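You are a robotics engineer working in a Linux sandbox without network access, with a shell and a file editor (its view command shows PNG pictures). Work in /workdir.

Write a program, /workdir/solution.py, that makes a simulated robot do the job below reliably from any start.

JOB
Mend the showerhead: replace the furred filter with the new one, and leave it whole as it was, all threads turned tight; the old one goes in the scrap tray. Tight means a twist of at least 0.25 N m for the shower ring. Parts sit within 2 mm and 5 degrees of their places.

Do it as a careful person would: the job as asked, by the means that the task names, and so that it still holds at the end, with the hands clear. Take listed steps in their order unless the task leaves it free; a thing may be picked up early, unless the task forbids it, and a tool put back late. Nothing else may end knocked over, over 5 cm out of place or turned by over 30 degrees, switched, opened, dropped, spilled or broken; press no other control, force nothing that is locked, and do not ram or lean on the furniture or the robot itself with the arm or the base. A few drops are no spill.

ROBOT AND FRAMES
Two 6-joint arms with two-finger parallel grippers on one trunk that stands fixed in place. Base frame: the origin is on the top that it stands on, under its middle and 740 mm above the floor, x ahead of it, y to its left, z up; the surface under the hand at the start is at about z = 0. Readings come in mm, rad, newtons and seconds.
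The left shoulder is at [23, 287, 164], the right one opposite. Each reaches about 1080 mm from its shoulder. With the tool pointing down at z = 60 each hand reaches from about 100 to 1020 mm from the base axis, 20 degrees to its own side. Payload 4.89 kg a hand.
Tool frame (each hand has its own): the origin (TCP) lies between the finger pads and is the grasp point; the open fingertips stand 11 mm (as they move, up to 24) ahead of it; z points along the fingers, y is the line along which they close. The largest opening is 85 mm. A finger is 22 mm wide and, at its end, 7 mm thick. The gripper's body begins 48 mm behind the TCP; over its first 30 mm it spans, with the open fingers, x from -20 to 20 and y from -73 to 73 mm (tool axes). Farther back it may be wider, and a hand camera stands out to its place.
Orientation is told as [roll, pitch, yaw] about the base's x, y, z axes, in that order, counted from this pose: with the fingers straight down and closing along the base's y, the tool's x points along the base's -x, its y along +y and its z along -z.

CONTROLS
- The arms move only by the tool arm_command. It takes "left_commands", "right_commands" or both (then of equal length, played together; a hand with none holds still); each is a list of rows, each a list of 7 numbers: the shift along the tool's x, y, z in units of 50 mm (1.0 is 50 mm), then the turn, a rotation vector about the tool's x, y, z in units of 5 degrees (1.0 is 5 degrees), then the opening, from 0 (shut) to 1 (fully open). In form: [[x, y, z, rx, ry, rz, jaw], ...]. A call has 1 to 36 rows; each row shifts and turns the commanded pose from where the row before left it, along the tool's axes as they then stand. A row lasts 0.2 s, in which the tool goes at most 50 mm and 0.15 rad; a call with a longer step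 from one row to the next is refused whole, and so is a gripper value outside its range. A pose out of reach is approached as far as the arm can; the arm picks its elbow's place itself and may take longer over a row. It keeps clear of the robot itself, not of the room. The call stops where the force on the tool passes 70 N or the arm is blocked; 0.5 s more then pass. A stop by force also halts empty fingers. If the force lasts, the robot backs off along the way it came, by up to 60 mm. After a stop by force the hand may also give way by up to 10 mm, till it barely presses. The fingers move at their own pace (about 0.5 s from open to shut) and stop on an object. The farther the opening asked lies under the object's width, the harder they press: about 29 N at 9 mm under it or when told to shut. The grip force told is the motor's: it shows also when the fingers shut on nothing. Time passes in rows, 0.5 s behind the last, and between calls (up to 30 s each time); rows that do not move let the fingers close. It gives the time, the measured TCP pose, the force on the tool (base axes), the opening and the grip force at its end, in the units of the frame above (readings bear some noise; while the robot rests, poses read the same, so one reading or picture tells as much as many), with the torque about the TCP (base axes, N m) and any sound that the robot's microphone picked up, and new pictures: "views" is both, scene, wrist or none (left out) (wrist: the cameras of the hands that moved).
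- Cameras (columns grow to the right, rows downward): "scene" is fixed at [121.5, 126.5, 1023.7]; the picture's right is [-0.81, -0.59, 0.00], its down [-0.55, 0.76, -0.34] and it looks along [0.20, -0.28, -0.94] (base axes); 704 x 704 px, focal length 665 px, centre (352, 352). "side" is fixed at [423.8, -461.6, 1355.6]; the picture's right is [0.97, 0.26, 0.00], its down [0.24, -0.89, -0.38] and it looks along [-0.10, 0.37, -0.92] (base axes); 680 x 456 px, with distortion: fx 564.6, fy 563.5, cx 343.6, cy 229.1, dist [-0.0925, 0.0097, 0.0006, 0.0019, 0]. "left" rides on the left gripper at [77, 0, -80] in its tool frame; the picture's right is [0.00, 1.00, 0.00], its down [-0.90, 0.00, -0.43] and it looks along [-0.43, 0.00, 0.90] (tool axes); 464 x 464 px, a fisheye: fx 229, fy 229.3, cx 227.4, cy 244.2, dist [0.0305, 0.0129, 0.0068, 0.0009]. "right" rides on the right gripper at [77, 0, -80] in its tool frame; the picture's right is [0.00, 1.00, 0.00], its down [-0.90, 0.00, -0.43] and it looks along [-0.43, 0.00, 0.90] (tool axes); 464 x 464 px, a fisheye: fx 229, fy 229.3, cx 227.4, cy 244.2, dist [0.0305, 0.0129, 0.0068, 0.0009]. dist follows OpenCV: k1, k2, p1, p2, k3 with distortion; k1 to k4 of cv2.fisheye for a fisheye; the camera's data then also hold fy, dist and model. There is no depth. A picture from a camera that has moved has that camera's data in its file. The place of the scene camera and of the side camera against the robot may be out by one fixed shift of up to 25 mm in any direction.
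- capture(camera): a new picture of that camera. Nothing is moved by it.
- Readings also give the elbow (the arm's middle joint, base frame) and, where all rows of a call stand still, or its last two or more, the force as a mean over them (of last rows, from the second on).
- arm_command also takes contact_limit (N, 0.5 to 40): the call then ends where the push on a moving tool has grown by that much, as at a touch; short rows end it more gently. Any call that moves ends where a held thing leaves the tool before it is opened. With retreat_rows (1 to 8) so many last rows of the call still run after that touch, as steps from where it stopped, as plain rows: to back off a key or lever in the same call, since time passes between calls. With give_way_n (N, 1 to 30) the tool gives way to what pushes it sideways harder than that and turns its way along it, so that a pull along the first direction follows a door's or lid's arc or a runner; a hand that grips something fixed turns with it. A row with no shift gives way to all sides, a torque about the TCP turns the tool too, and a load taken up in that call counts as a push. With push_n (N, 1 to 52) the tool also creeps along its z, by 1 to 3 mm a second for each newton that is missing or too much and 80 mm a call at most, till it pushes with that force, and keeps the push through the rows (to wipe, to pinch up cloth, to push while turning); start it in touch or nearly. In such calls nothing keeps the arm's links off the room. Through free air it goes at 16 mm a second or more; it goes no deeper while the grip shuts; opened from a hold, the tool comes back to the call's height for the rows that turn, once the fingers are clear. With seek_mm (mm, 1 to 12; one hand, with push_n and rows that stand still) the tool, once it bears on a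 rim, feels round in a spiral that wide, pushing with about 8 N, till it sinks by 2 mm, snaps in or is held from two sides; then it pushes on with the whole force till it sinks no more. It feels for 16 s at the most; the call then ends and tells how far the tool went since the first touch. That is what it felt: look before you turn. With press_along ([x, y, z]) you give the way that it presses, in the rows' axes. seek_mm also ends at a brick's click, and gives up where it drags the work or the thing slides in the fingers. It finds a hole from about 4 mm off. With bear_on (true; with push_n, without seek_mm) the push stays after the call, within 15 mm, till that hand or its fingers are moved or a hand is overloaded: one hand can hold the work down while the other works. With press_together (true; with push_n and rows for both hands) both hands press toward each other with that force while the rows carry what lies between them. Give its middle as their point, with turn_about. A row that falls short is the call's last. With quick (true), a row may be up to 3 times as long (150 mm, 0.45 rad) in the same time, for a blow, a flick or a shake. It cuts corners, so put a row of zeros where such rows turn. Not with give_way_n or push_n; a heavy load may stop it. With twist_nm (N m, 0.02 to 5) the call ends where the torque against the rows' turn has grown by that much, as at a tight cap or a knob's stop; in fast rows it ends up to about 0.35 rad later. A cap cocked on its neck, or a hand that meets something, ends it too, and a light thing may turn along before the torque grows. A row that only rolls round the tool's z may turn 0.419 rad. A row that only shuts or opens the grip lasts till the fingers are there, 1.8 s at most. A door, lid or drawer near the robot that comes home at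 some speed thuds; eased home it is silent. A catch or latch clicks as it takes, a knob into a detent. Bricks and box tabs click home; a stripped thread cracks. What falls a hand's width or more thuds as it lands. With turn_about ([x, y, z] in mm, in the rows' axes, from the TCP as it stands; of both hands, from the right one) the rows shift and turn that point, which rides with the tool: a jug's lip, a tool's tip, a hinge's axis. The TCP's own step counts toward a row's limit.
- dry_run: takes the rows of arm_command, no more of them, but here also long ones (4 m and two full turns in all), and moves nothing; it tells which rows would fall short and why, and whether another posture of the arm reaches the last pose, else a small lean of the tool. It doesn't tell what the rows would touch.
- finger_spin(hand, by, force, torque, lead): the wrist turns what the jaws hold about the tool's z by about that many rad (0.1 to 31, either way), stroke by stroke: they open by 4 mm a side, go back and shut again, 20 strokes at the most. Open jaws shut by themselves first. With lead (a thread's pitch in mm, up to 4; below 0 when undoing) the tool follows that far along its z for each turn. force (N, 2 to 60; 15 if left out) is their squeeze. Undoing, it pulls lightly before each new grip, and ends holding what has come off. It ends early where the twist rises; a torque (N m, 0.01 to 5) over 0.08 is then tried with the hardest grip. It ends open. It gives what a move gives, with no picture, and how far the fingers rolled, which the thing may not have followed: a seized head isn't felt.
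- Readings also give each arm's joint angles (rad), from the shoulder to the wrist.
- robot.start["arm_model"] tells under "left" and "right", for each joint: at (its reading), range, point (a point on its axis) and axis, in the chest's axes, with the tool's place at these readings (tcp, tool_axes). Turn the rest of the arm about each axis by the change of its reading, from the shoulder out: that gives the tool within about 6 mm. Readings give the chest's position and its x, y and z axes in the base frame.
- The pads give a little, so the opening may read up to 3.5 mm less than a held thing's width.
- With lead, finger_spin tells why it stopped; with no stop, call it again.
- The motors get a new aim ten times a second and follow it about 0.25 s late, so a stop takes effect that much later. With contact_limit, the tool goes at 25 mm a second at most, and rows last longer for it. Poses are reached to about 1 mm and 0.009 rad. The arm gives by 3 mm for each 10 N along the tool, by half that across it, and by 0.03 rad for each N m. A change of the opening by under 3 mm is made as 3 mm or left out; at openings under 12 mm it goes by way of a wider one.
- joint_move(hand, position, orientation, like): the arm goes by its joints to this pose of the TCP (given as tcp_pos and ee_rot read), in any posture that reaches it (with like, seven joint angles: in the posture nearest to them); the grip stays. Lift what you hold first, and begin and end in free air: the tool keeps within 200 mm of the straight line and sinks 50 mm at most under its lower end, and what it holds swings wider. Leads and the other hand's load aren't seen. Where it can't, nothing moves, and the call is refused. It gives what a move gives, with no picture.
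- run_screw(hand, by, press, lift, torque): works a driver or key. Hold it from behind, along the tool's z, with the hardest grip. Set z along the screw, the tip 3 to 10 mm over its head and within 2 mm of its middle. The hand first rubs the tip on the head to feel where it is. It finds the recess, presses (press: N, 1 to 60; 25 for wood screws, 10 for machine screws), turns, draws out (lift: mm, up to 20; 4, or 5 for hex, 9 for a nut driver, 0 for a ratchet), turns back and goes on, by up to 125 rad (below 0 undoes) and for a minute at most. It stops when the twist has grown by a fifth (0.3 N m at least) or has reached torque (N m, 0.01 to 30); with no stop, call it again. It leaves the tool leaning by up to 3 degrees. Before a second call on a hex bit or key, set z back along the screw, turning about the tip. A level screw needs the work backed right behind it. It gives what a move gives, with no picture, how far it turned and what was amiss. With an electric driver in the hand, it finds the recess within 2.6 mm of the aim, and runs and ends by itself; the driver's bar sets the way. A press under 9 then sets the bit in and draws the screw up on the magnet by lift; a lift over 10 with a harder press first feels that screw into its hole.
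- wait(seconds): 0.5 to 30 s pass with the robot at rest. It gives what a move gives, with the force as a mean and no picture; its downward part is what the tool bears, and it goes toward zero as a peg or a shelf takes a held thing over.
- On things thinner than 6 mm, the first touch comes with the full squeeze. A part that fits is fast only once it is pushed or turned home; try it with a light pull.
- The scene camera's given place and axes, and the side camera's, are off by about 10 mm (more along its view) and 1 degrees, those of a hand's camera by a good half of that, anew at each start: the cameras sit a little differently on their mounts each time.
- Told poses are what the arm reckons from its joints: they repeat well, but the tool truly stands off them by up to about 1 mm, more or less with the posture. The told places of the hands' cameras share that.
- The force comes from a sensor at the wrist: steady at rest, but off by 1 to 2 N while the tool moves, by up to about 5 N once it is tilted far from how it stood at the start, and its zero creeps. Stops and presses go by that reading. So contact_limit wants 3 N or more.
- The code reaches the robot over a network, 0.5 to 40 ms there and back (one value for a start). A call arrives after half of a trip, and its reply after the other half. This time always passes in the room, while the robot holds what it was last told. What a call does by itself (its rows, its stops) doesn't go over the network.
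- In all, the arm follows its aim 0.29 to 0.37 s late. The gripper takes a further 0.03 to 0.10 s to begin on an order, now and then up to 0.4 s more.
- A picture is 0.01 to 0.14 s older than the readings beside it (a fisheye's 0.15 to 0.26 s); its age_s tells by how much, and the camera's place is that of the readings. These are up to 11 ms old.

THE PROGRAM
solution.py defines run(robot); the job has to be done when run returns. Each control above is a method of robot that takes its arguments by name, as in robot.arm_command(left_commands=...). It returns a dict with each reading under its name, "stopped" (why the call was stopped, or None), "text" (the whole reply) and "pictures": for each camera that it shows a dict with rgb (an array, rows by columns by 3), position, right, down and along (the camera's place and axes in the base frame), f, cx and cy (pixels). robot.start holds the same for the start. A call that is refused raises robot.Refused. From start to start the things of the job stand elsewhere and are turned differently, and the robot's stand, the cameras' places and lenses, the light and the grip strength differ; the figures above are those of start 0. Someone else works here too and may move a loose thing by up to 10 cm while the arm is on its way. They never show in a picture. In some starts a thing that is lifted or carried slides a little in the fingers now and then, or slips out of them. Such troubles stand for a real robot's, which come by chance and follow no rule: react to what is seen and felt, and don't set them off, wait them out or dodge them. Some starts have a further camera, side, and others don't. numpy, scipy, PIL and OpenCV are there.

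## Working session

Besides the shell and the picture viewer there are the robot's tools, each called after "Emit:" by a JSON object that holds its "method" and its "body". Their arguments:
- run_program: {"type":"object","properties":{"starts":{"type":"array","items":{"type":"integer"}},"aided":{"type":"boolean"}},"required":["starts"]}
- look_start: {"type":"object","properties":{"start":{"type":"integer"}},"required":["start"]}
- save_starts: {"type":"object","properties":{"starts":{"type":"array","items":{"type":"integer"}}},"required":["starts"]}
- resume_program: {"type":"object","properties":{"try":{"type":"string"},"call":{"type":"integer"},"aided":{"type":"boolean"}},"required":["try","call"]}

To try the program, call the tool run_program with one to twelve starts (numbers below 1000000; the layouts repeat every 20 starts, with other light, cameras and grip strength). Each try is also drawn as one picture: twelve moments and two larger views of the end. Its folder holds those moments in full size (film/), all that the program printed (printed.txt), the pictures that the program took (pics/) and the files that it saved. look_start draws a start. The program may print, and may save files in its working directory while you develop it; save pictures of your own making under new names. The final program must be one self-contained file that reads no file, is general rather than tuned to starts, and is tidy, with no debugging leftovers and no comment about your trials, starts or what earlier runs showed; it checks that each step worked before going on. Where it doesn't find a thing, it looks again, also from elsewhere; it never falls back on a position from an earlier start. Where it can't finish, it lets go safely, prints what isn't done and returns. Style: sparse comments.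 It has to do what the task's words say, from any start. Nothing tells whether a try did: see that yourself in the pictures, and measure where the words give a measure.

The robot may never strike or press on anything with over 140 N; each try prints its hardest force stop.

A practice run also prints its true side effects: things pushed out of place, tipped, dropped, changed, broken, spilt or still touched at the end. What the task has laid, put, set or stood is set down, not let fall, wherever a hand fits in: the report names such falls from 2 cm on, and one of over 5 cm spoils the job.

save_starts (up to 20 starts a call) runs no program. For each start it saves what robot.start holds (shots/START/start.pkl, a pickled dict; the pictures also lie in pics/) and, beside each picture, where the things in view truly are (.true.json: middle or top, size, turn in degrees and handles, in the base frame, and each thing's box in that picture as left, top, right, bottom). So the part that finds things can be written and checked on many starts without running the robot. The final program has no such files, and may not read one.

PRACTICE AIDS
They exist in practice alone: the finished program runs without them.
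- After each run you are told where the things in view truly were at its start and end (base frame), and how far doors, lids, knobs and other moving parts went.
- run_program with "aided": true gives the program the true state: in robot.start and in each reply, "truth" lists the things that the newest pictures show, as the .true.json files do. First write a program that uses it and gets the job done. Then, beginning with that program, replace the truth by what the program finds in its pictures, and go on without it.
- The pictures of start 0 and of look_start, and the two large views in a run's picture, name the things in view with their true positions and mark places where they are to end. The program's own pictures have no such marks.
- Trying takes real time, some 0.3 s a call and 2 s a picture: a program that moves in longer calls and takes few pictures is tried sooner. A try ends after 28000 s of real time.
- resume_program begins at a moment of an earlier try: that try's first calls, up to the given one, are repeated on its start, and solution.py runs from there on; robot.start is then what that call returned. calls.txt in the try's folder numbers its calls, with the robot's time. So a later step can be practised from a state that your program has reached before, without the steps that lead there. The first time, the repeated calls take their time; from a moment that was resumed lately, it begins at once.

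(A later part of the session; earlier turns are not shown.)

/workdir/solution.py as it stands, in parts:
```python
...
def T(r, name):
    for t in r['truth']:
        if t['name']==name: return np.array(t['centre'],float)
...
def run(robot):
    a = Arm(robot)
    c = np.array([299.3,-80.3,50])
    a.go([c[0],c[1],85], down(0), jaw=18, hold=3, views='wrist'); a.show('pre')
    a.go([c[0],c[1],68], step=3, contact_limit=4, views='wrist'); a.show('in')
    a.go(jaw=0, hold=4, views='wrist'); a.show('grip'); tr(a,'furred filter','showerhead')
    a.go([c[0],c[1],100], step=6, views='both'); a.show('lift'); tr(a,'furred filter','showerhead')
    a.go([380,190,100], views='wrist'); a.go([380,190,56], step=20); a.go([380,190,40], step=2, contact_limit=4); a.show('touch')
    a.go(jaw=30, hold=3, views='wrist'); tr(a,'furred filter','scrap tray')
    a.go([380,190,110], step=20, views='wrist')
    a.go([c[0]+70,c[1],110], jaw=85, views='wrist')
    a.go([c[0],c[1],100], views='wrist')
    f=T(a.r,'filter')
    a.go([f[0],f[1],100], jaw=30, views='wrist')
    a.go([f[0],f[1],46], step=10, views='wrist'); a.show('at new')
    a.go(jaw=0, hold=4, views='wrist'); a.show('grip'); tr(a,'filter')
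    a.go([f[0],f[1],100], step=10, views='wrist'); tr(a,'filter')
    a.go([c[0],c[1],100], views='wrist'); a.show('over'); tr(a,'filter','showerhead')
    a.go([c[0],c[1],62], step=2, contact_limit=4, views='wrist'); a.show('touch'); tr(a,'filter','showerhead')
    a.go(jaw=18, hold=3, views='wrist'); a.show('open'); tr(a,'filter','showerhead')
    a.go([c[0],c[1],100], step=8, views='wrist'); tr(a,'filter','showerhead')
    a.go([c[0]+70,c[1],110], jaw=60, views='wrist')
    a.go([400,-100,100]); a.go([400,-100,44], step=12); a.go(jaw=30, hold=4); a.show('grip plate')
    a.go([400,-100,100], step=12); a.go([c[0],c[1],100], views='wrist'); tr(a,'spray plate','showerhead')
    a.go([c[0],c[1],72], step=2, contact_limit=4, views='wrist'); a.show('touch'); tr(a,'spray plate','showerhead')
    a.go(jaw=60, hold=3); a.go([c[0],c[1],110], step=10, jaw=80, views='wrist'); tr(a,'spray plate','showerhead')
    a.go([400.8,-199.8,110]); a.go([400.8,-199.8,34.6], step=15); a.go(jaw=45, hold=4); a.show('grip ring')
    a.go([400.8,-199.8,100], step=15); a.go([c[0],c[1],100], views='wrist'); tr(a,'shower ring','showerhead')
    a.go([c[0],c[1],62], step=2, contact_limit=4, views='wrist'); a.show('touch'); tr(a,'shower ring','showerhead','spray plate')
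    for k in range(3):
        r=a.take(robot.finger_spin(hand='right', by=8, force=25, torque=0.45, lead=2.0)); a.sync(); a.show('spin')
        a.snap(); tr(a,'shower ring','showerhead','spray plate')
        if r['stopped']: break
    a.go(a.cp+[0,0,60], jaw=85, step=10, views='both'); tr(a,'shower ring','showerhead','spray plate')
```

View /tmp/a.png

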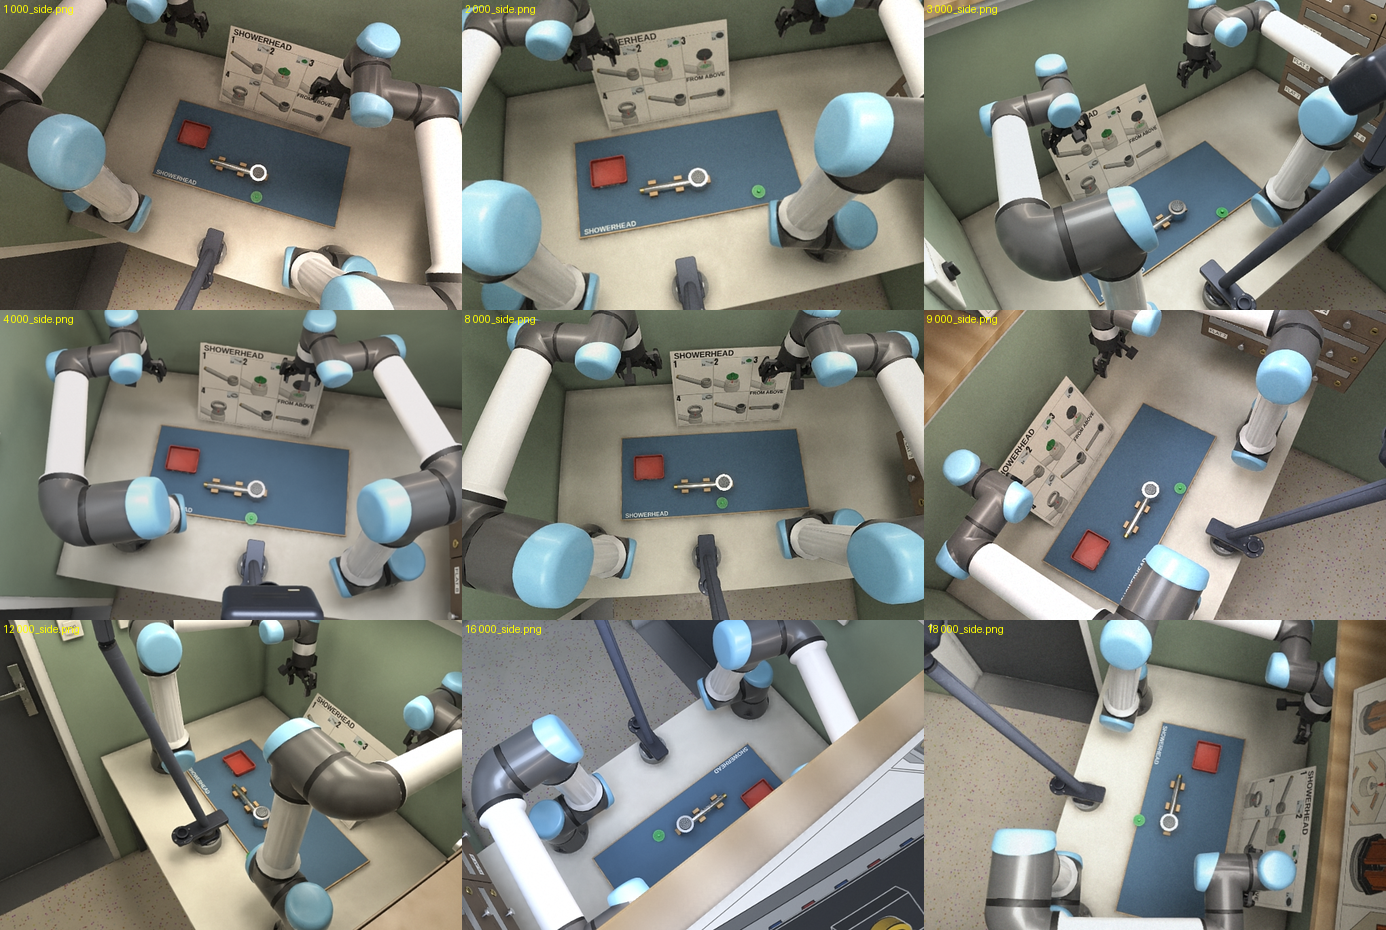

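```bash
cd /workdir; cat > /tmp/g.py <<'EOF'
import pickle,numpy as np,cv2
def cam(s,n): return pickle.load(open(f'shots/{s}/start.pkl','rb'))['pictures'][n]
def ray(c,u,v):
    K=np.array([[c['f'],0,c['cx']],[0,c.get('fy',c['f']),c['cy']],[0,0,1]])
    x,y=cv2.undistortPoints(np.array([[[u,v]]],float),K,np.array(c.get('dist',np.zeros(5)),float))[0,0]
    return x*c['right']+y*c['down']+c['along']
def hit(c,u,v,z=0):
    d=ray(c,u,v); return (c['position']+d*(z-c['position'][2])/d[2]).round()
c=cam(7,'scene'); print('corner',hit(c,93,210),hit(c,55,640), 'leaflet top', hit(c,513,120,265))
c=cam(8,'side'); print('8 corner',hit(c,103/.68,80/.68),hit(c,85/.68,240/.68))
c=cam(4,'side'); print('4 corner',hit(c,57/.68,262/.68))
c=cam(12,'side'); print('12 corner',hit(c,100/.68,135/.68))
# shelf edge
P=[]
for s,a,b in [(0,(540,0),(467,456)),(16,(140/.68,310/.68),(462/.68,50/.68)),(18,(414/.68,2),(405/.68,300/.68))]:
    c=cam(s,'side'); d=ray(c,(a[0]+b[0])/2,(a[1]+b[1])/2); print(s,c['position'],d/-d[2])
    P.append(([d[2],-d[0]],d[2]*c['position'][0]-d[0]*c['position'][2]))
print(np.linalg.lstsq(np.array([p[0] for p in P]),np.array([p[1] for p in P]),rcond=None)[0])
def tri(L):
    A=0;b=0
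    for c,u,v in L:
        d=ray(c,u,v); d/=np.linalg.norm(d); M=np.eye(3)-np.outer(d,d); A=A+M;b=b+M@c['position']
    return np.linalg.solve(A,b).round()
print('mount front', tri([(cam(1,'scene'),917-704,338),(cam(3,'scene'),863-704,997-704),(cam(5,'scene'),998-704,507)]))
EOF
python3 /tmp/g.py
```

```text
corner [748. 537.   0.] [-18. 526.   0.] leaflet top [ 696. -218.  265.]
8 corner [720. 565.   0.] [ 61. 604.   0.]
4 corner [-119.  657.    0.]
12 corner [-167.  614.    0.]
0 [ 423.8 -461.6 1355.6] [ 0.19003765  0.48327192 -1.        ]
16 [ 526.1 -232.5 1336.2] [-0.10892838  0.31812886 -1.        ]
18 [ 310.3 -276.9 1322.9] [ 0.40224594  0.45009884 -1.        ]
[487.6313172  910.77723772]
mount front [ 66.  40. 110.]
```

```bash
cd /workdir/dev; cat > base2.py <<'EOF'
import numpy as np, pickle, cv2
from scipy.spatial.transform import Rotation as Rot
R0 = np.diag([-1.0, 1.0, -1.0])
def frame(yaw, lean=(0,0)):
    return Rot.from_rotvec([lean[0],lean[1],0]).as_matrix() @ Rot.from_rotvec([0,0,yaw]).as_matrix() @ R0
LOG=[]
class Arm:
    def __init__(s, robot, hand='right'):
        s.robot, s.hand = robot, hand; s.tag='start'; s.T={}
        s.take(robot.start); s.jaw = min(1.0, s.width/85); s.sync()
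    def take(s, r):
        s.r = r; h = s.hand
        for t in r.get('truth',[]): s.T[t['name']]=t
        if h+'_tcp_pos' in r:
            s.p = np.array(r[h+'_tcp_pos'], float)
            s.R = Rot.from_euler('xyz', r[h+'_ee_rot']).as_matrix() @ R0
            s.width = r[h+'_grip_width']; s.f = np.array(r[h+'_contact_force']); s.m = np.array(r[h+'_moment']); s.j=r[h+'_joint angles']
        e={k:v for k,v in r.items() if k not in('pictures','arm_model','scene','side','left','right')}
        e['tag']=s.tag; e['p']=s.p; e['R']=s.R; e['w']=s.width
        e['pics']={k:{**v,'rgb':cv2.imencode('.png',v['rgb'])[1]} for k,v in (r.get('pictures') or {}).items() if k==h}
        if h=='right': LOG.append(e)
        return r
    def sync(s):
        s.cp, s.cR = s.p.copy(), s.R.copy()
        y=np.arctan2(-s.R[1,0],-s.R[0,0]); g=s.j[0]-s.j[6] if s.hand=='right' else 0
        s.yaw=y+2*np.pi*np.round((g-y)/2/np.pi)
        z=-s.R[:,2]; s.lean=np.array([-z[1],z[0]])*(np.arccos(min(1,z[2]))/max(1e-9,np.hypot(z[0],z[1])))
    def show(s, tag=''):
        r=s.r; h=s.hand
        print(tag or s.tag, 't',r['t'], 'p', s.p, r[h+'_ee_rot'], 'w', s.width, 'F', s.f, 'M', s.m, (r['stopped'] or '')[:90], r.get('fingers rolled',''), r.get('sound','') or r.get('sounds',''))
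    def go(s, p=None, yaw=None, jaw=None, lean=(0,0), step=35, turn=0.14, hold=0, pic=None, **kw):
        p = s.cp if p is None else np.array(p, float); yaw = s.yaw if yaw is None else yaw; lean=np.array(lean,float)
        if jaw is not None: s.jaw = jaw/85
        s.tag=pic or ''
        n = max(1, int(np.ceil(max(np.linalg.norm(p-s.cp)/step, (abs(yaw-s.yaw)+np.linalg.norm(lean-s.lean))/turn))))
        rows=[]; Rc=s.cR
        for i in range(1,n+1):
            Rn=frame(s.yaw+(yaw-s.yaw)*i/n, s.lean+(lean-s.lean)*i/n)
            rows.append([*(Rc.T @ (p-s.cp)/n/50), *(np.degrees(Rot.from_matrix(Rc.T@Rn).as_rotvec())/5), s.jaw]); Rc=Rn
        rows += [[0,0,0,0,0,0,s.jaw]]*hold
        rows=[[float(x) for x in r] for r in rows]
        for i in range(0,len(rows),36):
            r = s.take(s.robot.arm_command(**{s.hand+'_commands': rows[i:i+36]}, views='wrist' if pic and i+36>=len(rows) else 'none', **kw))
            if r['stopped']: break
        s.cp, s.cR, s.yaw, s.lean = p, Rc, yaw, lean
        if r['stopped']: s.sync()
        return r
    def spin(s, **kw):
        s.tag='spin'; r=s.take(s.robot.finger_spin(hand=s.hand, **kw)); s.sync(); s.jaw=min(1,s.width/85); s.show(); return r
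    def at(s, name): return np.array(s.T[name]['centre'],float)
    def rel(s, name):
        t=s.T[name]; print('     ',s.tag,name,'rel',(np.array(t['centre'])-s.p).round(1),'tilt',t['tilt'],'w',s.width, (s.r['stopped'] or '')[:80])
def dump():
    pickle.dump(LOG,open('log.pkl','wb'))
EOF
cat > d1.py <<'EOF'
def xy(p,z): return [p[0],p[1],z]
def over(a,name,z,yaw,jaw,tag):
    for k in range(3):
        c=a.at(name); a.go(xy(c,z),yaw,jaw,hold=2,pic=tag)
        if np.linalg.norm(a.at(name)-c)<3: break
        print('MOVED',name,c,a.at(name))
    return a.at(name)
def carry(a,name,dest,zhi,tag):
    a.go(xy(a.cp,zhi),step=8,hold=2,pic=tag+'_lift'); a.rel(name)
    a.go(xy(dest,zhi),step=25,hold=2,pic=tag+'_over'); a.rel(name)
    return a.width>5 and np.linalg.norm(a.at(name)-a.p)<40
def put(a,name,zlow,jaw,tag):
    a.go(xy(a.cp,zlow),step=2.5,contact_limit=3.5,pic=tag+'_touch'); a.rel(name); a.show()
    a.go(jaw=jaw,hold=3,pic=tag+'_open'); a.go(xy(a.cp,max(a.cp[2]+35,90)),step=10,hold=2,pic=tag+'_left'); print('     ',name,a.at(name),a.T[name]['tilt'])
def pick(a,name,dz,jaw,shut,yaw,tag):
    for k in range(3):
        c=a.at(name); a.go(xy(a.cp,max(a.cp[2],105)),step=15)
        c=over(a,name,105,yaw,jaw,tag+'_high')
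        c=over(a,name,c[2]+dz+30,yaw,jaw,tag+'_hover')
        a.go(xy(c,c[2]+dz),step=4,contact_limit=4,pic=tag+'_down')
        if np.linalg.norm(a.at(name)-c)>3: print('MOVED late',name,c,a.at(name)); continue
        a.go(jaw=shut,hold=4,pic=tag+'_grip'); a.rel(name); return
def move(a,name,dz,jaw,shut,dest,zhi,zlow,tag,yaw=0,held=False):
    for k in range(3):
        if not held: pick(a,name,dz,jaw,shut,yaw,tag)
        held=False
        if carry(a,name,dest(),zhi,tag): put(a,name,zlow,jaw,tag); return
        print('LOST',name,a.at(name),a.T[name]['tilt'])
        if a.T[name]['tilt']>15: raise RuntimeError('tilted')
def job(robot):
    l=Arm(robot,'left'); l.go([430,320,500]); 
    a=Arm(robot)
    a.go([330,-50,300],0,85,hold=2,pic='survey')
    c=a.at('shower ring')
    a.go(xy(c,190),0,hold=2,pic='cal'); a.go([c[0]+77,c[1],105],0,hold=2,pic='cal')
    for y in (0,-np.pi/2,np.pi/2,np.pi): a.go(xy(c,105),y,hold=2,pic='cal')
    a.go(xy(c,190),np.pi,hold=2,pic='cal'); a.go([c[0],c[1]+77,105],np.pi/2,hold=2,pic='cal')
    a.go(xy(c,100),0,75,hold=2,pic='ring0_hover')
    a.go(xy(c,65),0,step=5,contact_limit=5,pic='ring0_down'); a.go(jaw=45,hold=4,pic='ring0_grip'); a.show()
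    for k in range(3):
        r=a.spin(by=-20,force=25,torque=1.2,lead=-2.0)
        if a.width<62: break
    a.jaw=45/85
    move(a,'shower ring',15,75,45,lambda:c+[110,-110,0],92,28,'ring1',held=True)
    move(a,'spray plate',23,58,28,lambda:c+[110,0,0],92,36,'plate1')
    a.go([c[0]+77,c[1],105],0,85,hold=2,pic='open_above')
    move(a,'furred filter',26,18,0,lambda:a.at('scrap tray'),95,40,'old')
    a.go(xy(a.cp,105)); a.go([c[0]+77,c[1],105],0,85,hold=2,pic='empty_above'); a.go(xy(c,105),hold=2,pic='empty_hover')
    f=a.at('filter')
    yaw=np.pi/2 if f[0]<170 else 0
    if a.T['filter']['tilt']>10:
        for y in (0,np.pi/2,np.pi): a.go(xy(f+[20,0,0],130),y,hold=2,pic='tilted')
        return
    move(a,'filter',26,30,0,lambda:a.at('spray plate')*0+c+[0,a.at('showerhead')[1]-76-c[1],0],92,62,'new',yaw=yaw)
    move(a,'spray plate',23,58,28,lambda:a.at('filter'),92,72,'plate2')
    for k in range(3):
        pick(a,'shower ring',15,75,45,0,'ring2')
        if carry(a,'shower ring',a.at('spray plate'),92,'ring2'): break
        print('LOST ring',a.at('shower ring'),a.T['shower ring']['tilt'])
    a.go(xy(a.cp,62),step=2.5,contact_limit=3.5,pic='ring2_touch'); a.rel('shower ring'); a.show()
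    a.spin(by=20,force=25,torque=0.45,lead=2.0)
    a.go(xy(a.cp,105),jaw=85,step=10,hold=2,pic='end'); print(a.at('shower ring'))
def run(robot):
    try: job(robot)
    finally: dump()
EOF
cat base2.py d1.py > ../solution.py
```

```text
(no output)
```

Emit:
{"method": "run_program", "body": {"starts": [0,2,3,4,5,6,7,8,9,10,11,12], "aided": true}}

```text
start 0: the program ran to its end; ended at 277 s after 73 calls; force stops 0; side effects: none; picture: runs/006_start0/film.png
truly, at the start (base frame, mm): filter middle [233.0, -166.0, 21.0], turned 171.0 degrees; spray plate middle [300.0, -80.0, 55.0], turned -90.0 degrees; shower ring middle [300.0, -80.0, 50.0], turned -90.0 degrees; scrap top [380.0, 190.0, 16.0], turned -90.0 degrees; showerhead leaflet middle [631.0, -12.0, 133.0], turned -92.0 degrees; scrap tray middle [380.0, 190.0, 23.0], turned -90.0 degrees; blue work board middle [350.0, -50.0, 16.0], turned -90.0 degrees; showerhead middle [300.0, -4.0, 32.0], turned -90.0 degrees; letter box door of flat 7 middle [262.0, -646.0, 267.0], turned to 0.0 degrees (shut 0.0, open 88.0); letter flap of flat 7 middle [262.0, -646.0, 300.0], turned to -0.0 degrees (shut 0.0, open 80.0); letter box door of flat 5 middle [262.0, -646.0, 392.0], turned to 0.0 degrees (shut 0.0, open 88.0)
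truly, at the end (base frame, mm): filter middle [300.0, -77.0, 43.0], turned 169.0 degrees; spray plate middle [299.0, -77.0, 55.0], turned -96.0 degrees; shower ring middle [300.0, -77.0, 51.0], turned -5.0 degrees; furred filter middle [380.0, 190.0, 25.0], turned -90.0 degrees; scrap top [380.0, 190.0, 16.0], turned -90.0 degrees; showerhead middle [300.0, -1.0, 32.0], turned -90.0 degrees; blue work board middle [350.0, -50.0, 16.0], turned -90.0 degrees; scrap tray middle [380.0, 190.0, 23.0], turned -90.0 degrees; showerhead leaflet middle [631.0, -12.0, 133.0], turned -92.0 degrees
truly, parts that move: letter box door of flat 7 turns from 0 (shut) to 88 (open) degrees: 0 at the start, 0 to 0 on the way, 0 at the end; letter flap of flat 7 turns from 0 (shut) to 80 (open) degrees: -0 at the start, -0 to -0 on the way, -0 at the end; letter box door of flat 5 turns from 0 (shut) to 88 (open) degrees: 0 at the start, 0 to 0 on the way, 0 at the end
 much as was asked; the  
      spray plate [410. -80.  21.] 0
      old_grip furred filter rel [ -0.2  -0.3 -27.2] tilt 0 w 12.0 
      old_lift furred filter rel [ -0.3  -0.4 -27.3] tilt 0 w 12.0 
      old_over furred filter rel [  0.    0.4 -27.7] tilt 0 w 12.0 
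      old_touch furred filter rel [  0.5  -0.4 -27.5] tilt 0 w 12.0 stopped in row 19 (right hand): the force on the tool changed by as much as was 
old_touch t 147.7 p [379.5 190.4  52.5] [0.0, -0.002, -0.006] w 12.0 F [ 1.2 -0.4  0.5] M [0.07 0.16 0.01] stopped in row 19 (right hand): the force on the tool changed by as much as was asked; the  
      furred filter [380. 190.  25.] 0
      new_grip filter rel [ -0.9   0.1 -26.2] tilt 0 w 11.5 
      new_lift filter rel [ -0.8  -0.3 -26.7] tilt 0 w 11.5 
      new_over filter rel [ -0.7  -0.4 -26.9] tilt 0 w 11.5 
      new_touch filter rel [ -0.5  -0.1 -26.2] tilt 0 w 11.5 stopped in row 11 (right hand): the force on the tool changed by as much as was 
new_touch t 172.2 p [300.5 -80.9  69.2] [0.0, 0.004, 0.004] w 11.5 F [ 0.  -0.4  0.8] M [ 0.06 -0.03  0.01] stopped in row 11 (right hand): the force on the tool changed by as much as was asked; the  
      filter [301. -77.  43.] 0
      plate2_grip spray plate rel [ -0.3  -0.2 -22.9] tilt 0 w 40.8 
      plate2_lift spray plate rel [  0.    0.1 -23.5] tilt 0 w 40.8 
      plate2_over spray plate rel [ -0.8  -0.1 -23.1] tilt 0 w 40.8 
      plate2_touch spray plate rel [ -0.1  -0.2 -23.2] tilt 0 w 40.8 stopped in row 8 (right hand): the force on the tool changed by as much as was a
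plate2_touch t 190.5 p [301.1 -76.8  78.2] [0.0, 0.004, 0.004] w 40.8 F [0.  0.5 0.4] M [-0.07 -0.03  0.02] stopped in row 8 (right hand): the force on the tool changed by as much as was asked; the   
      spray plate [301. -77.  55.] 0
      ring2_grip shower ring rel [  0.9   0.4 -15.4] tilt 0 w 56.8 
      ring2_lift shower ring rel [  0.    0.3 -15.9] tilt 0 w 56.8 
      ring2_over shower ring rel [  1.1   0.3 -15.4] tilt 0 w 56.8 
      ring2_touch shower ring rel [  0.4   0.  -15.5] tilt 9 w 56.5 stopped in row 10 (right hand): the force on the tool changed by as much as was 
ring2_touch t 210.5 p [301.6 -77.   73.5] [0.0, -0.007, -0.004] w 56.5 F [ 2.3  1.1 -0.1] M [-0.1   0.08  0.01] stopped in row 10 (right hand): the force on the tool changed by as much as was asked; the  
spin t 275.0 p [299.4 -77.5  68.7] [-0.002, -0.016, -1.918] w 70.5 F [ 0.7  0.4 -0.1] M [-0.07  0.1   0.01]  17.628 
[300. -77.  51.]

start 2: the program ran to its end; ended at 276 s after 73 calls; force stops 0; side effects: none; picture: runs/006_start2/film.png
truly, at the start (base frame, mm): filter middle [234.0, -257.0, 21.0], turned 60.0 degrees; spray plate middle [300.0, -80.0, 55.0], turned -90.0 degrees; shower ring middle [300.0, -80.0, 50.0], turned -90.0 degrees; scrap top [380.0, 190.0, 16.0], turned -90.0 degrees; showerhead leaflet middle [638.0, -30.0, 133.0], turned -89.0 degrees; scrap tray middle [380.0, 190.0, 23.0], turned -90.0 degrees; letter box door of flat 7 middle [262.0, -646.0, 267.0], turned to 0.0 degrees (shut 0.0, open 88.0); letter flap of flat 7 middle [262.0, -646.0, 300.0], turned to -0.0 degrees (shut 0.0, open 80.0); blue work board middle [350.0, -50.0, 16.0], turned -90.0 degrees; showerhead middle [300.0, -4.0, 32.0], turned -90.0 degrees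; letter box door of flat 5 middle [262.0, -646.0, 392.0], turned to 0.0 degrees (shut 0.0, open 88.0); letter flap of flat 5 middle [262.0, -646.0, 425.0], turned to -0.0 degrees (shut 0.0, open 80.0)
truly, at the end (base frame, mm): filter middle [300.0, -76.0, 43.0], turned 54.0 degrees; spray plate middle [300.0, -76.0, 55.0], turned -90.0 degrees; shower ring middle [300.0, -76.0, 50.0], turned 161.0 degrees; furred filter middle [380.0, 190.0, 25.0], turned -90.0 degrees; scrap top [380.0, 190.0, 16.0], turned -90.0 degrees; showerhead middle [300.0, 0.0, 32.0], turned -90.0 degrees; blue work board middle [350.0, -50.0, 16.0], turned -90.0 degrees; scrap tray middle [380.0, 190.0, 23.0], turned -90.0 degrees; showerhead leaflet middle [638.0, -30.0, 133.0], turned -89.0 degrees
truly, parts that move: letter box door of flat 7 turns from 0 (shut) to 88 (open) degrees: 0 at the start, 0 to 0 on the way, 0 at the end; letter flap of flat 7 turns from 0 (shut) to 80 (open) degrees: -0 at the start, -0 to -0 on the way, -0 at the end; letter box door of flat 5 turns from 0 (shut) to 88 (open) degrees: 0 at the start, 0 to 0 on the way, 0 at the end; letter flap of flat 5 turns from 0 (shut) to 80 (open) degrees: -0 at the start, -0 to -0 on the way, -0 at the end
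0. -81.  21.] 0
      old_grip furred filter rel [ -0.3   0.  -27.5] tilt 0 w 11.9 
      old_lift furred filter rel [  0.1   0.  -27.4] tilt 0 w 11.9 
      old_over furred filter rel [  0.3  -0.2 -27.2] tilt 0 w 11.9 
      old_touch furred filter rel [  0.   -0.3 -27.1] tilt 0 w 11.9 stopped in row 19 (right hand): the force on the tool changed by as much as was 
old_touch t 143.8 p [380.  190.3  52.1] [-0.002, 0.002, 0.002] w 11.9 F [ 0.4 -0.2  1.6] M [0.07 0.04 0.01] stopped in row 19 (right hand): the force on the tool changed by as much as was asked; the  
      furred filter [380. 190.  25.] 0
      new_grip filter rel [  0.2   0.2 -25.5] tilt 0 w 11.9 
      new_lift filter rel [  0.3   0.3 -25.9] tilt 0 w 11.9 
      new_over filter rel [  0.4  -0.6 -25.1] tilt 0 w 11.9 
      new_touch filter rel [ -0.4  -0.3 -25.5] tilt 0 w 11.9 stopped in row 12 (right hand): the force on the tool changed by as much as was 
new_touch t 168.7 p [299.4 -80.7  68.5] [0.0, 0.002, 0.002] w 11.9 F [0.4 0.3 1.6] M [-0.02  0.04  0.02] stopped in row 12 (right hand): the force on the tool changed by as much as was asked; the  
      filter [299. -78.  43.] 0
      plate2_grip spray plate rel [ -0.4   0.  -22.6] tilt 0 w 40.8 
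      plate2_lift spray plate rel [ -0.5   0.2 -22.3] tilt 0 w 40.8 
      plate2_over spray plate rel [ -1.   -0.1 -22.7] tilt 0 w 40.8 
      plate2_touch spray plate rel [ -0.9  -0.1 -22.9] tilt 0 w 40.8 stopped in row 8 (right hand): the force on the tool changed by as much as was a
plate2_touch t 186.5 p [298.9 -77.9  77.9] [0.0, 0.003, 0.002] w 40.8 F [0.4 0.3 1.1] M [-0.03  0.07  0.02] stopped in row 8 (right hand): the force on the tool changed by as much as was asked; the   
      spray plate [298. -78.  55.] 0
      ring2_grip shower ring rel [  0.2   0.3 -15. ] tilt 0 w 56.8 
      ring2_lift shower ring rel [  0.4   0.4 -16.1] tilt 0 w 56.8 
      ring2_over shower ring rel [  0.4  -0.2 -15.9] tilt 0 w 56.8 
      ring2_touch shower ring rel [  0.4  -0.3 -15.7] tilt 0 w 56.8 stopped in row 9 (right hand): the force on the tool changed by as much as was a
ring2_touch t 205.6 p [298.6 -77.7  74.7] [0.004, -0.005, -0.005] w 56.8 F [0.5 0.5 1.6] M [-0.07  0.06  0.  ] stopped in row 9 (right hand): the force on the tool changed by as much as was asked; the   
spin t 274.3 p [298.1 -78.6  71.1] [-0.008, -0.002, 0.965] w 71.7 F [ 0.4  0.6 -0.3] M [-0.08  0.06  0.  ] the twist at the wrist rose to the torque asked for 14.504 
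[300. -76.  50.]

start 3: the program ran to its end; ended at 280 s after 73 calls; force stops 0; side effects: none; picture: runs/006_start3/film.png
truly, at the start (base frame, mm): filter middle [209.0, -208.0, 21.0], turned -89.0 degrees; spray plate middle [300.0, -80.0, 55.0], turned -90.0 degrees; shower ring middle [300.0, -80.0, 50.0], turned -90.0 degrees; scrap top [380.0, 190.0, 16.0], turned -90.0 degrees; showerhead leaflet middle [629.0, -25.0, 133.0], turned -89.0 degrees; scrap tray middle [380.0, 190.0, 23.0], turned -90.0 degrees; blue work board middle [350.0, -50.0, 16.0], turned -90.0 degrees; showerhead middle [300.0, -4.0, 32.0], turned -90.0 degrees; letter box door of flat 5 middle [262.0, -646.0, 392.0], turned to 0.0 degrees (shut 0.0, open 88.0); letter flap of flat 7 middle [262.0, -646.0, 300.0], turned to -0.0 degrees (shut 0.0, open 80.0); letter box door of flat 7 middle [262.0, -646.0, 267.0], turned to 0.0 degrees (shut 0.0, open 88.0)
truly, at the end (base frame, mm): filter middle [300.0, -80.0, 43.0], turned -89.0 degrees; spray plate middle [300.0, -80.0, 55.0], turned -90.0 degrees; shower ring middle [300.0, -80.0, 50.0], turned 155.0 degrees; furred filter middle [380.0, 190.0, 25.0], turned -90.0 degrees; scrap top [380.0, 190.0, 16.0], turned -90.0 degrees; showerhead middle [300.0, -3.0, 32.0], turned -90.0 degrees; blue work board middle [350.0, -50.0, 16.0], turned -90.0 degrees; scrap tray middle [380.0, 190.0, 23.0], turned -90.0 degrees; showerhead leaflet middle [629.0, -25.0, 133.0], turned -89.0 degrees
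truly, parts that move: letter box door of flat 5 turns from 0 (shut) to 88 (open) degrees: 0 at the start, 0 to 0 on the way, 0 at the end; letter flap of flat 7 turns from 0 (shut) to 80 (open) degrees: -0 at the start, -0 to -0 on the way, -0 at the end; letter box door of flat 7 turns from 0 (shut) to 88 (open) degrees: 0 at the start, 0 to 0 on the way, 0 at the end
e [409. -80.  21.] 0
      old_grip furred filter rel [  0.5  -0.2 -27. ] tilt 0 w 12.0 
      old_lift furred filter rel [ -0.3   0.  -27.2] tilt 0 w 12.0 
      old_over furred filter rel [ -0.2  -0.3 -26.8] tilt 0 w 12.0 
      old_touch furred filter rel [  0.   -0.4 -27.1] tilt 0 w 12.0 stopped in row 19 (right hand): the force on the tool changed by as much as was 
old_touch t 144.7 p [380.  190.4  52.1] [0.0, 0.0, -0.003] w 12.0 F [0.9 0.4 0.3] M [-0.05  0.14  0.01] stopped in row 19 (right hand): the force on the tool changed by as much as was asked; the  
      furred filter [380. 190.  25.] 0
      new_grip filter rel [  0.4   0.1 -26.2] tilt 0 w 12.0 
      new_lift filter rel [  0.5   0.  -26.5] tilt 0 w 12.0 
      new_over filter rel [  0.2  -0.2 -26.6] tilt 0 w 12.0 
      new_touch filter rel [  0.2   0.  -26.6] tilt 0 w 12.0 stopped in row 5 (right hand): the force on the tool changed by as much as was a
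new_touch t 168.4 p [299.8 -80.   85.6] [0.0, 0.003, -0.003] w 12.0 F [-0.4 -1.2 -0.3] M [0.07 0.06 0.  ] stopped in row 5 (right hand): the force on the tool changed by as much as was asked; the   
      filter [300. -80.  43.] 0
      plate2_grip spray plate rel [ -0.3  -0.4 -24. ] tilt 0 w 40.8 
      plate2_lift spray plate rel [  0.2  -0.2 -24.4] tilt 0 w 40.8 
      plate2_over spray plate rel [  0.1   0.2 -23.9] tilt 0 w 40.8 
      plate2_touch spray plate rel [  0.3   0.2 -24. ] tilt 0 w 40.8 stopped in row 7 (right hand): the force on the tool changed by as much as was a
plate2_touch t 186.5 p [299.7 -80.2  79. ] [0.002, -0.002, 0.005] w 40.8 F [ 0.6 -0.2  0.6] M [0.06 0.1  0.01] stopped in row 7 (right hand): the force on the tool changed by as much as was asked; the   
      spray plate [300. -80.  55.] 0
      ring2_grip shower ring rel [  0.1   0.2 -15.2] tilt 0 w 57.3 
      ring2_lift shower ring rel [ -0.2   0.1 -15.9] tilt 0 w 57.3 
      ring2_over shower ring rel [  0.3  -0.1 -15.5] tilt 0 w 57.3 
      ring2_touch shower ring rel [  0.2   0.  -16.3] tilt 0 w 57.3 stopped in row 9 (right hand): the force on the tool changed by as much as was a
ring2_touch t 206.4 p [299.8 -80.   75.3] [-0.003, -0.002, -0.004] w 57.3 F [0.6 0.5 0.6] M [-0.07  0.08  0.01] stopped in row 9 (right hand): the force on the tool changed by as much as was asked; the   
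spin t 277.6 p [299.2 -80.3  70.4] [-0.01, 0.01, 0.873] w 71.7 F [0.3 0.2 0. ] M [-0.01  0.05  0.  ] the twist at the wrist rose to the torque asked for 14.504 
[300. -80.  50.]

start 4: the program ran to its end; ended at 284 s after 74 calls; force stops 0; side effects: none; picture: runs/006_start4/film.png
truly, at the start (base frame, mm): filter middle [157.0, 24.0, 21.0], turned 12.0 degrees; spray plate middle [250.0, 20.0, 55.0], turned -90.0 degrees; shower ring middle [250.0, 20.0, 50.0], turned -90.0 degrees; scrap top [330.0, 290.0, 16.0], turned -90.0 degrees; showerhead leaflet middle [591.0, 55.0, 133.0], turned -92.0 degrees; scrap tray middle [330.0, 290.0, 23.0], turned -90.0 degrees; blue work board middle [300.0, 50.0, 16.0], turned -90.0 degrees; showerhead middle [250.0, 96.0, 32.0], turned -90.0 degrees
truly, at the end (base frame, mm): filter middle [251.0, 22.0, 43.0], turned 31.0 degrees; spray plate middle [250.0, 23.0, 55.0], turned -92.0 degrees; shower ring middle [250.0, 22.0, 50.0], turned 6.0 degrees; furred filter middle [331.0, 290.0, 25.0], turned -90.0 degrees; scrap top [330.0, 290.0, 16.0], turned -90.0 degrees; showerhead middle [250.0, 99.0, 32.0], turned -90.0 degrees; blue work board middle [300.0, 50.0, 16.0], turned -90.0 degrees; scrap tray middle [330.0, 290.0, 23.0], turned -90.0 degrees; showerhead leaflet middle [591.0, 55.0, 133.0], turned -92.0 degrees
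  21.  21.] 0
      old_grip furred filter rel [  0.2   0.3 -28. ] tilt 0 w 12.1 
      old_lift furred filter rel [  0.2   0.4 -27.6] tilt 0 w 12.1 
      old_over furred filter rel [  0.    0.1 -28.8] tilt 0 w 12.1 
      old_touch furred filter rel [  0.7   0.  -28.4] tilt 0 w 12.1 stopped in row 20 (right hand): the force on the tool changed by as much as was 
old_touch t 147.8 p [330.3 290.   53.4] [0.001, -0.004, 0.002] w 12.1 F [-0.3  0.5  0.4] M [-0.05 -0.06  0.01] stopped in row 20 (right hand): the force on the tool changed by as much as was asked; the  
      furred filter [331. 290.  25.] 0
MOVED filter [157.  24.  21.] [181. -39.  21.]
      new_grip filter rel [ -0.4  -1.1 -24.9] tilt 0 w 11.7 
      new_lift filter rel [ -0.2  -1.4 -25.1] tilt 0 w 11.7 
      new_over filter rel [ -0.5  -0.7 -25. ] tilt 0 w 11.7 
      new_touch filter rel [ -0.5  -0.7 -25. ] tilt 0 w 11.7 stopped in row 12 (right hand): the force on the tool changed by as much as was 
new_touch t 175.3 p [249.5  21.7  68. ] [0.003, -0.002, 1.567] w 11.7 F [0.5 0.9 0.2] M [-0.11 -0.01  0.  ] stopped in row 12 (right hand): the force on the tool changed by as much as was asked; the  
      filter [251.  23.  43.] 0
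      plate2_grip spray plate rel [  0.7  -0.4 -23.1] tilt 0 w 41.0 
      plate2_lift spray plate rel [  1.3   0.8 -23.1] tilt 0 w 41.0 
      plate2_over spray plate rel [  0.4   0.  -23.3] tilt 0 w 41.0 
      plate2_touch spray plate rel [  1.2  -0.3 -23.3] tilt 0 w 41.0 stopped in row 8 (right hand): the force on the tool changed by as much as was a
plate2_touch t 196.2 p [250.8  23.3  78.3] [0.002, 0.002, 0.002] w 41.0 F [-0.3  0.3  0.2] M [-0.08  0.    0.  ] stopped in row 8 (right hand): the force on the tool changed by as much as was asked; the   
      spray plate [252.  23.  55.] 0
      ring2_grip shower ring rel [ -0.1   0.1 -15.2] tilt 0 w 56.9 
      ring2_lift shower ring rel [ -0.1   0.4 -15.7] tilt 0 w 56.9 
      ring2_over shower ring rel [  0.    0.4 -15.3] tilt 0 w 56.9 
      ring2_touch shower ring rel [ -0.1   0.2 -15.4] tilt 2 w 56.9 stopped in row 9 (right hand): the force on the tool changed by as much as was a
ring2_touch t 216.2 p [252.1  22.8  74.4] [-0.002, 0.0, 0.002] w 56.9 F [ 0.2 -0.2 -0.5] M [0.02 0.03 0.01] stopped in row 9 (right hand): the force on the tool changed by as much as was asked; the   
spin t 282.5 p [249.9  22.2  71.2] [0.007, 0.004, -1.74] w 70.6 F [ 0.   0.5 -0.1] M [-0.09  0.01  0.  ]  17.453 
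[250.  22.  50.]

start 5: the program ran to its end; ended at 283 s after 74 calls; force stops 0; side effects: none; picture: runs/006_start5/film.png
truly, at the start (base frame, mm): filter middle [205.0, -185.0, 21.0], turned -36.0 degrees; spray plate middle [300.0, -80.0, 55.0], turned -90.0 degrees; shower ring middle [300.0, -80.0, 50.0], turned -90.0 degrees; scrap top [380.0, 190.0, 16.0], turned -90.0 degrees; showerhead leaflet middle [636.0, -8.0, 133.0], turned -92.0 degrees; scrap tray middle [380.0, 190.0, 23.0], turned -90.0 degrees; blue work board middle [350.0, -50.0, 16.0], turned -90.0 degrees; showerhead middle [300.0, -4.0, 32.0], turned -90.0 degrees
truly, at the end (base frame, mm): filter middle [298.0, -81.0, 43.0], turned -36.0 degrees; spray plate middle [299.0, -81.0, 55.0], turned -91.0 degrees; shower ring middle [299.0, -80.0, 50.0], turned 146.0 degrees; furred filter middle [379.0, 191.0, 25.0], turned -83.0 degrees; scrap top [380.0, 190.0, 16.0], turned -90.0 degrees; showerhead middle [300.0, -4.0, 32.0], turned -90.0 degrees; blue work board middle [350.0, -50.0, 16.0], turned -90.0 degrees; scrap tray middle [380.0, 190.0, 23.0], turned -90.0 degrees; showerhead leaflet middle [636.0, -8.0, 133.0], turned -92.0 degrees
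ilt 0 w 12.2 
      old_lift furred filter rel [  1.   -0.5 -26.9] tilt 0 w 12.2 
      old_over furred filter rel [  0.4  -0.5 -26.7] tilt 0 w 12.2 
      old_touch furred filter rel [  0.4   0.1 -27.2] tilt 0 w 12.2 stopped in row 19 (right hand): the force on the tool changed by as much as was 
old_touch t 145.8 p [378.6 190.9  52.2] [-0.004, -0.002, -0.004] w 12.2 F [-0.1  0.2  0.8] M [-0.01 -0.04 -0.02] stopped in row 19 (right hand): the force on the tool changed by as much as was asked; the  
      furred filter [379. 191.  25.] 0
      new_grip filter rel [ -1.4   0.1 -23.7] tilt 0 w 11.5 
      new_lift filter rel [ -0.9   0.5 -24.1] tilt 0 w 11.5 
      new_over filter rel [ -1.1  -0.4 -24.3] tilt 0 w 11.5 
      new_touch filter rel [ -1.5  -0.2 -23.4] tilt 0 w 11.5 stopped in row 12 (right hand): the force on the tool changed by as much as was 
new_touch t 170.6 p [300.5 -80.8  66.4] [0.004, -0.002, 0.007] w 11.5 F [0.3 0.8 0.5] M [-0.09  0.01  0.  ] stopped in row 12 (right hand): the force on the tool changed by as much as was asked; the  
      filter [300. -81.  43.] 0
      plate2_grip spray plate rel [  0.3  -0.4 -23.3] tilt 0 w 40.6 
      plate2_lift spray plate rel [  0.2  -0.6 -23.3] tilt 0 w 40.6 
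      plate2_over spray plate rel [  0.    0.4 -23.1] tilt 0 w 40.6 
      plate2_touch spray plate rel [ -0.2   0.4 -23.3] tilt 0 w 40.6 stopped in row 8 (right hand): the force on the tool changed by as much as was a
plate2_touch t 189.5 p [300.2 -81.4  78.3] [-0.003, 0.0, -0.002] w 40.6 F [0.3 0.7 0.4] M [-0.11  0.    0.01] stopped in row 8 (right hand): the force on the tool changed by as much as was asked; the   
      spray plate [300. -82.  55.] 0
MOVED shower ring [ 410. -190.   20.] [ 359. -191.   20.]
      ring2_grip shower ring rel [ -0.3  -0.1 -14.8] tilt 0 w 56.0 
      ring2_lift shower ring rel [ -0.6   0.1 -15. ] tilt 0 w 56.0 
      ring2_over shower ring rel [ -0.6  -0.3 -14.8] tilt 0 w 56.0 
      ring2_touch shower ring rel [ -0.3   0.1 -14.6] tilt 0 w 56.0 stopped in row 9 (right hand): the force on the tool changed by as much as was a
ring2_touch t 210.3 p [300.3 -82.1  74.6] [0.003, -0.002, -0.001] w 56.0 F [ 0.2  1.2 -0.1] M [-0.18  0.03  0.  ] stopped in row 9 (right hand): the force on the tool changed by as much as was asked; the   
spin t 281.0 p [298.7 -80.5  69.1] [0.007, -0.007, 0.712] w 70.4 F [ 0.6  0.3 -0.5] M [-0.04  0.08 -0.03] the twist at the wrist rose to the torque asked for 14.992 
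[299. -80.  50.]

start 6: the program ran to its end; ended at 277 s after 73 calls; force stops 0; side effects: none; picture: runs/006_start6/film.png
truly, at the start (base frame, mm): filter middle [280.0, -184.0, 21.0], turned -56.0 degrees; spray plate middle [300.0, -80.0, 55.0], turned -90.0 degrees; shower ring middle [300.0, -80.0, 50.0], turned -90.0 degrees; scrap top [380.0, 190.0, 16.0], turned -90.0 degrees; showerhead leaflet middle [645.0, -7.0, 133.0], turned -90.0 degrees; scrap tray middle [380.0, 190.0, 23.0], turned -90.0 degrees; showerhead middle [300.0, -4.0, 32.0], turned -90.0 degrees; blue work board middle [350.0, -50.0, 16.0], turned -90.0 degrees
truly, at the end (base frame, mm): filter middle [300.0, -80.0, 43.0], turned -57.0 degrees; spray plate middle [300.0, -80.0, 55.0], turned -95.0 degrees; shower ring middle [299.0, -80.0, 51.0], turned -21.0 degrees; furred filter middle [381.0, 191.0, 25.0], turned -90.0 degrees; scrap top [380.0, 190.0, 16.0], turned -90.0 degrees; showerhead middle [300.0, -4.0, 32.0], turned -91.0 degrees; blue work board middle [350.0, -50.0, 16.0], turned -90.0 degrees; scrap tray middle [380.0, 190.0, 23.0], turned -90.0 degrees; showerhead leaflet middle [645.0, -7.0, 133.0], turned -90.0 degrees
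as was asked; the  
      spray plate [410. -80.  21.] 0
      old_grip furred filter rel [  0.2   0.2 -27. ] tilt 0 w 12.0 
      old_lift furred filter rel [  0.2   0.2 -26.5] tilt 0 w 12.0 
      old_over furred filter rel [ -0.5   0.8 -27. ] tilt 0 w 12.0 
      old_touch furred filter rel [ -0.2   0.5 -27. ] tilt 0 w 12.0 stopped in row 19 (right hand): the force on the tool changed by as much as was 
old_touch t 147.9 p [381.2 190.5  52. ] [-0.002, 0.002, 0.003] w 12.0 F [ 0.3 -0.6  0.4] M [0.1  0.02 0.03] stopped in row 19 (right hand): the force on the tool changed by as much as was asked; the  
      furred filter [381. 191.  25.] 0
      new_grip filter rel [  0.7   0.8 -24.2] tilt 0 w 11.6 
      new_lift filter rel [  1.1   0.  -24.8] tilt 0 w 11.6 
      new_over filter rel [  0.7  -0.1 -24.2] tilt 0 w 11.6 
      new_touch filter rel [  0.6   0.  -24.9] tilt 0 w 11.6 stopped in row 5 (right hand): the force on the tool changed by as much as was a
new_touch t 170.9 p [299.4 -80.   83.9] [0.002, -0.003, -0.002] w 11.6 F [-0.3 -1.4 -0.5] M [ 0.11 -0.02  0.01] stopped in row 5 (right hand): the force on the tool changed by as much as was asked; the   
      filter [301. -80.  43.] 0
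      plate2_grip spray plate rel [  0.3   0.1 -23.2] tilt 0 w 40.8 
      plate2_lift spray plate rel [  0.2   0.2 -23.1] tilt 0 w 40.8 
      plate2_over spray plate rel [  0.1   0.1 -22.6] tilt 0 w 40.8 
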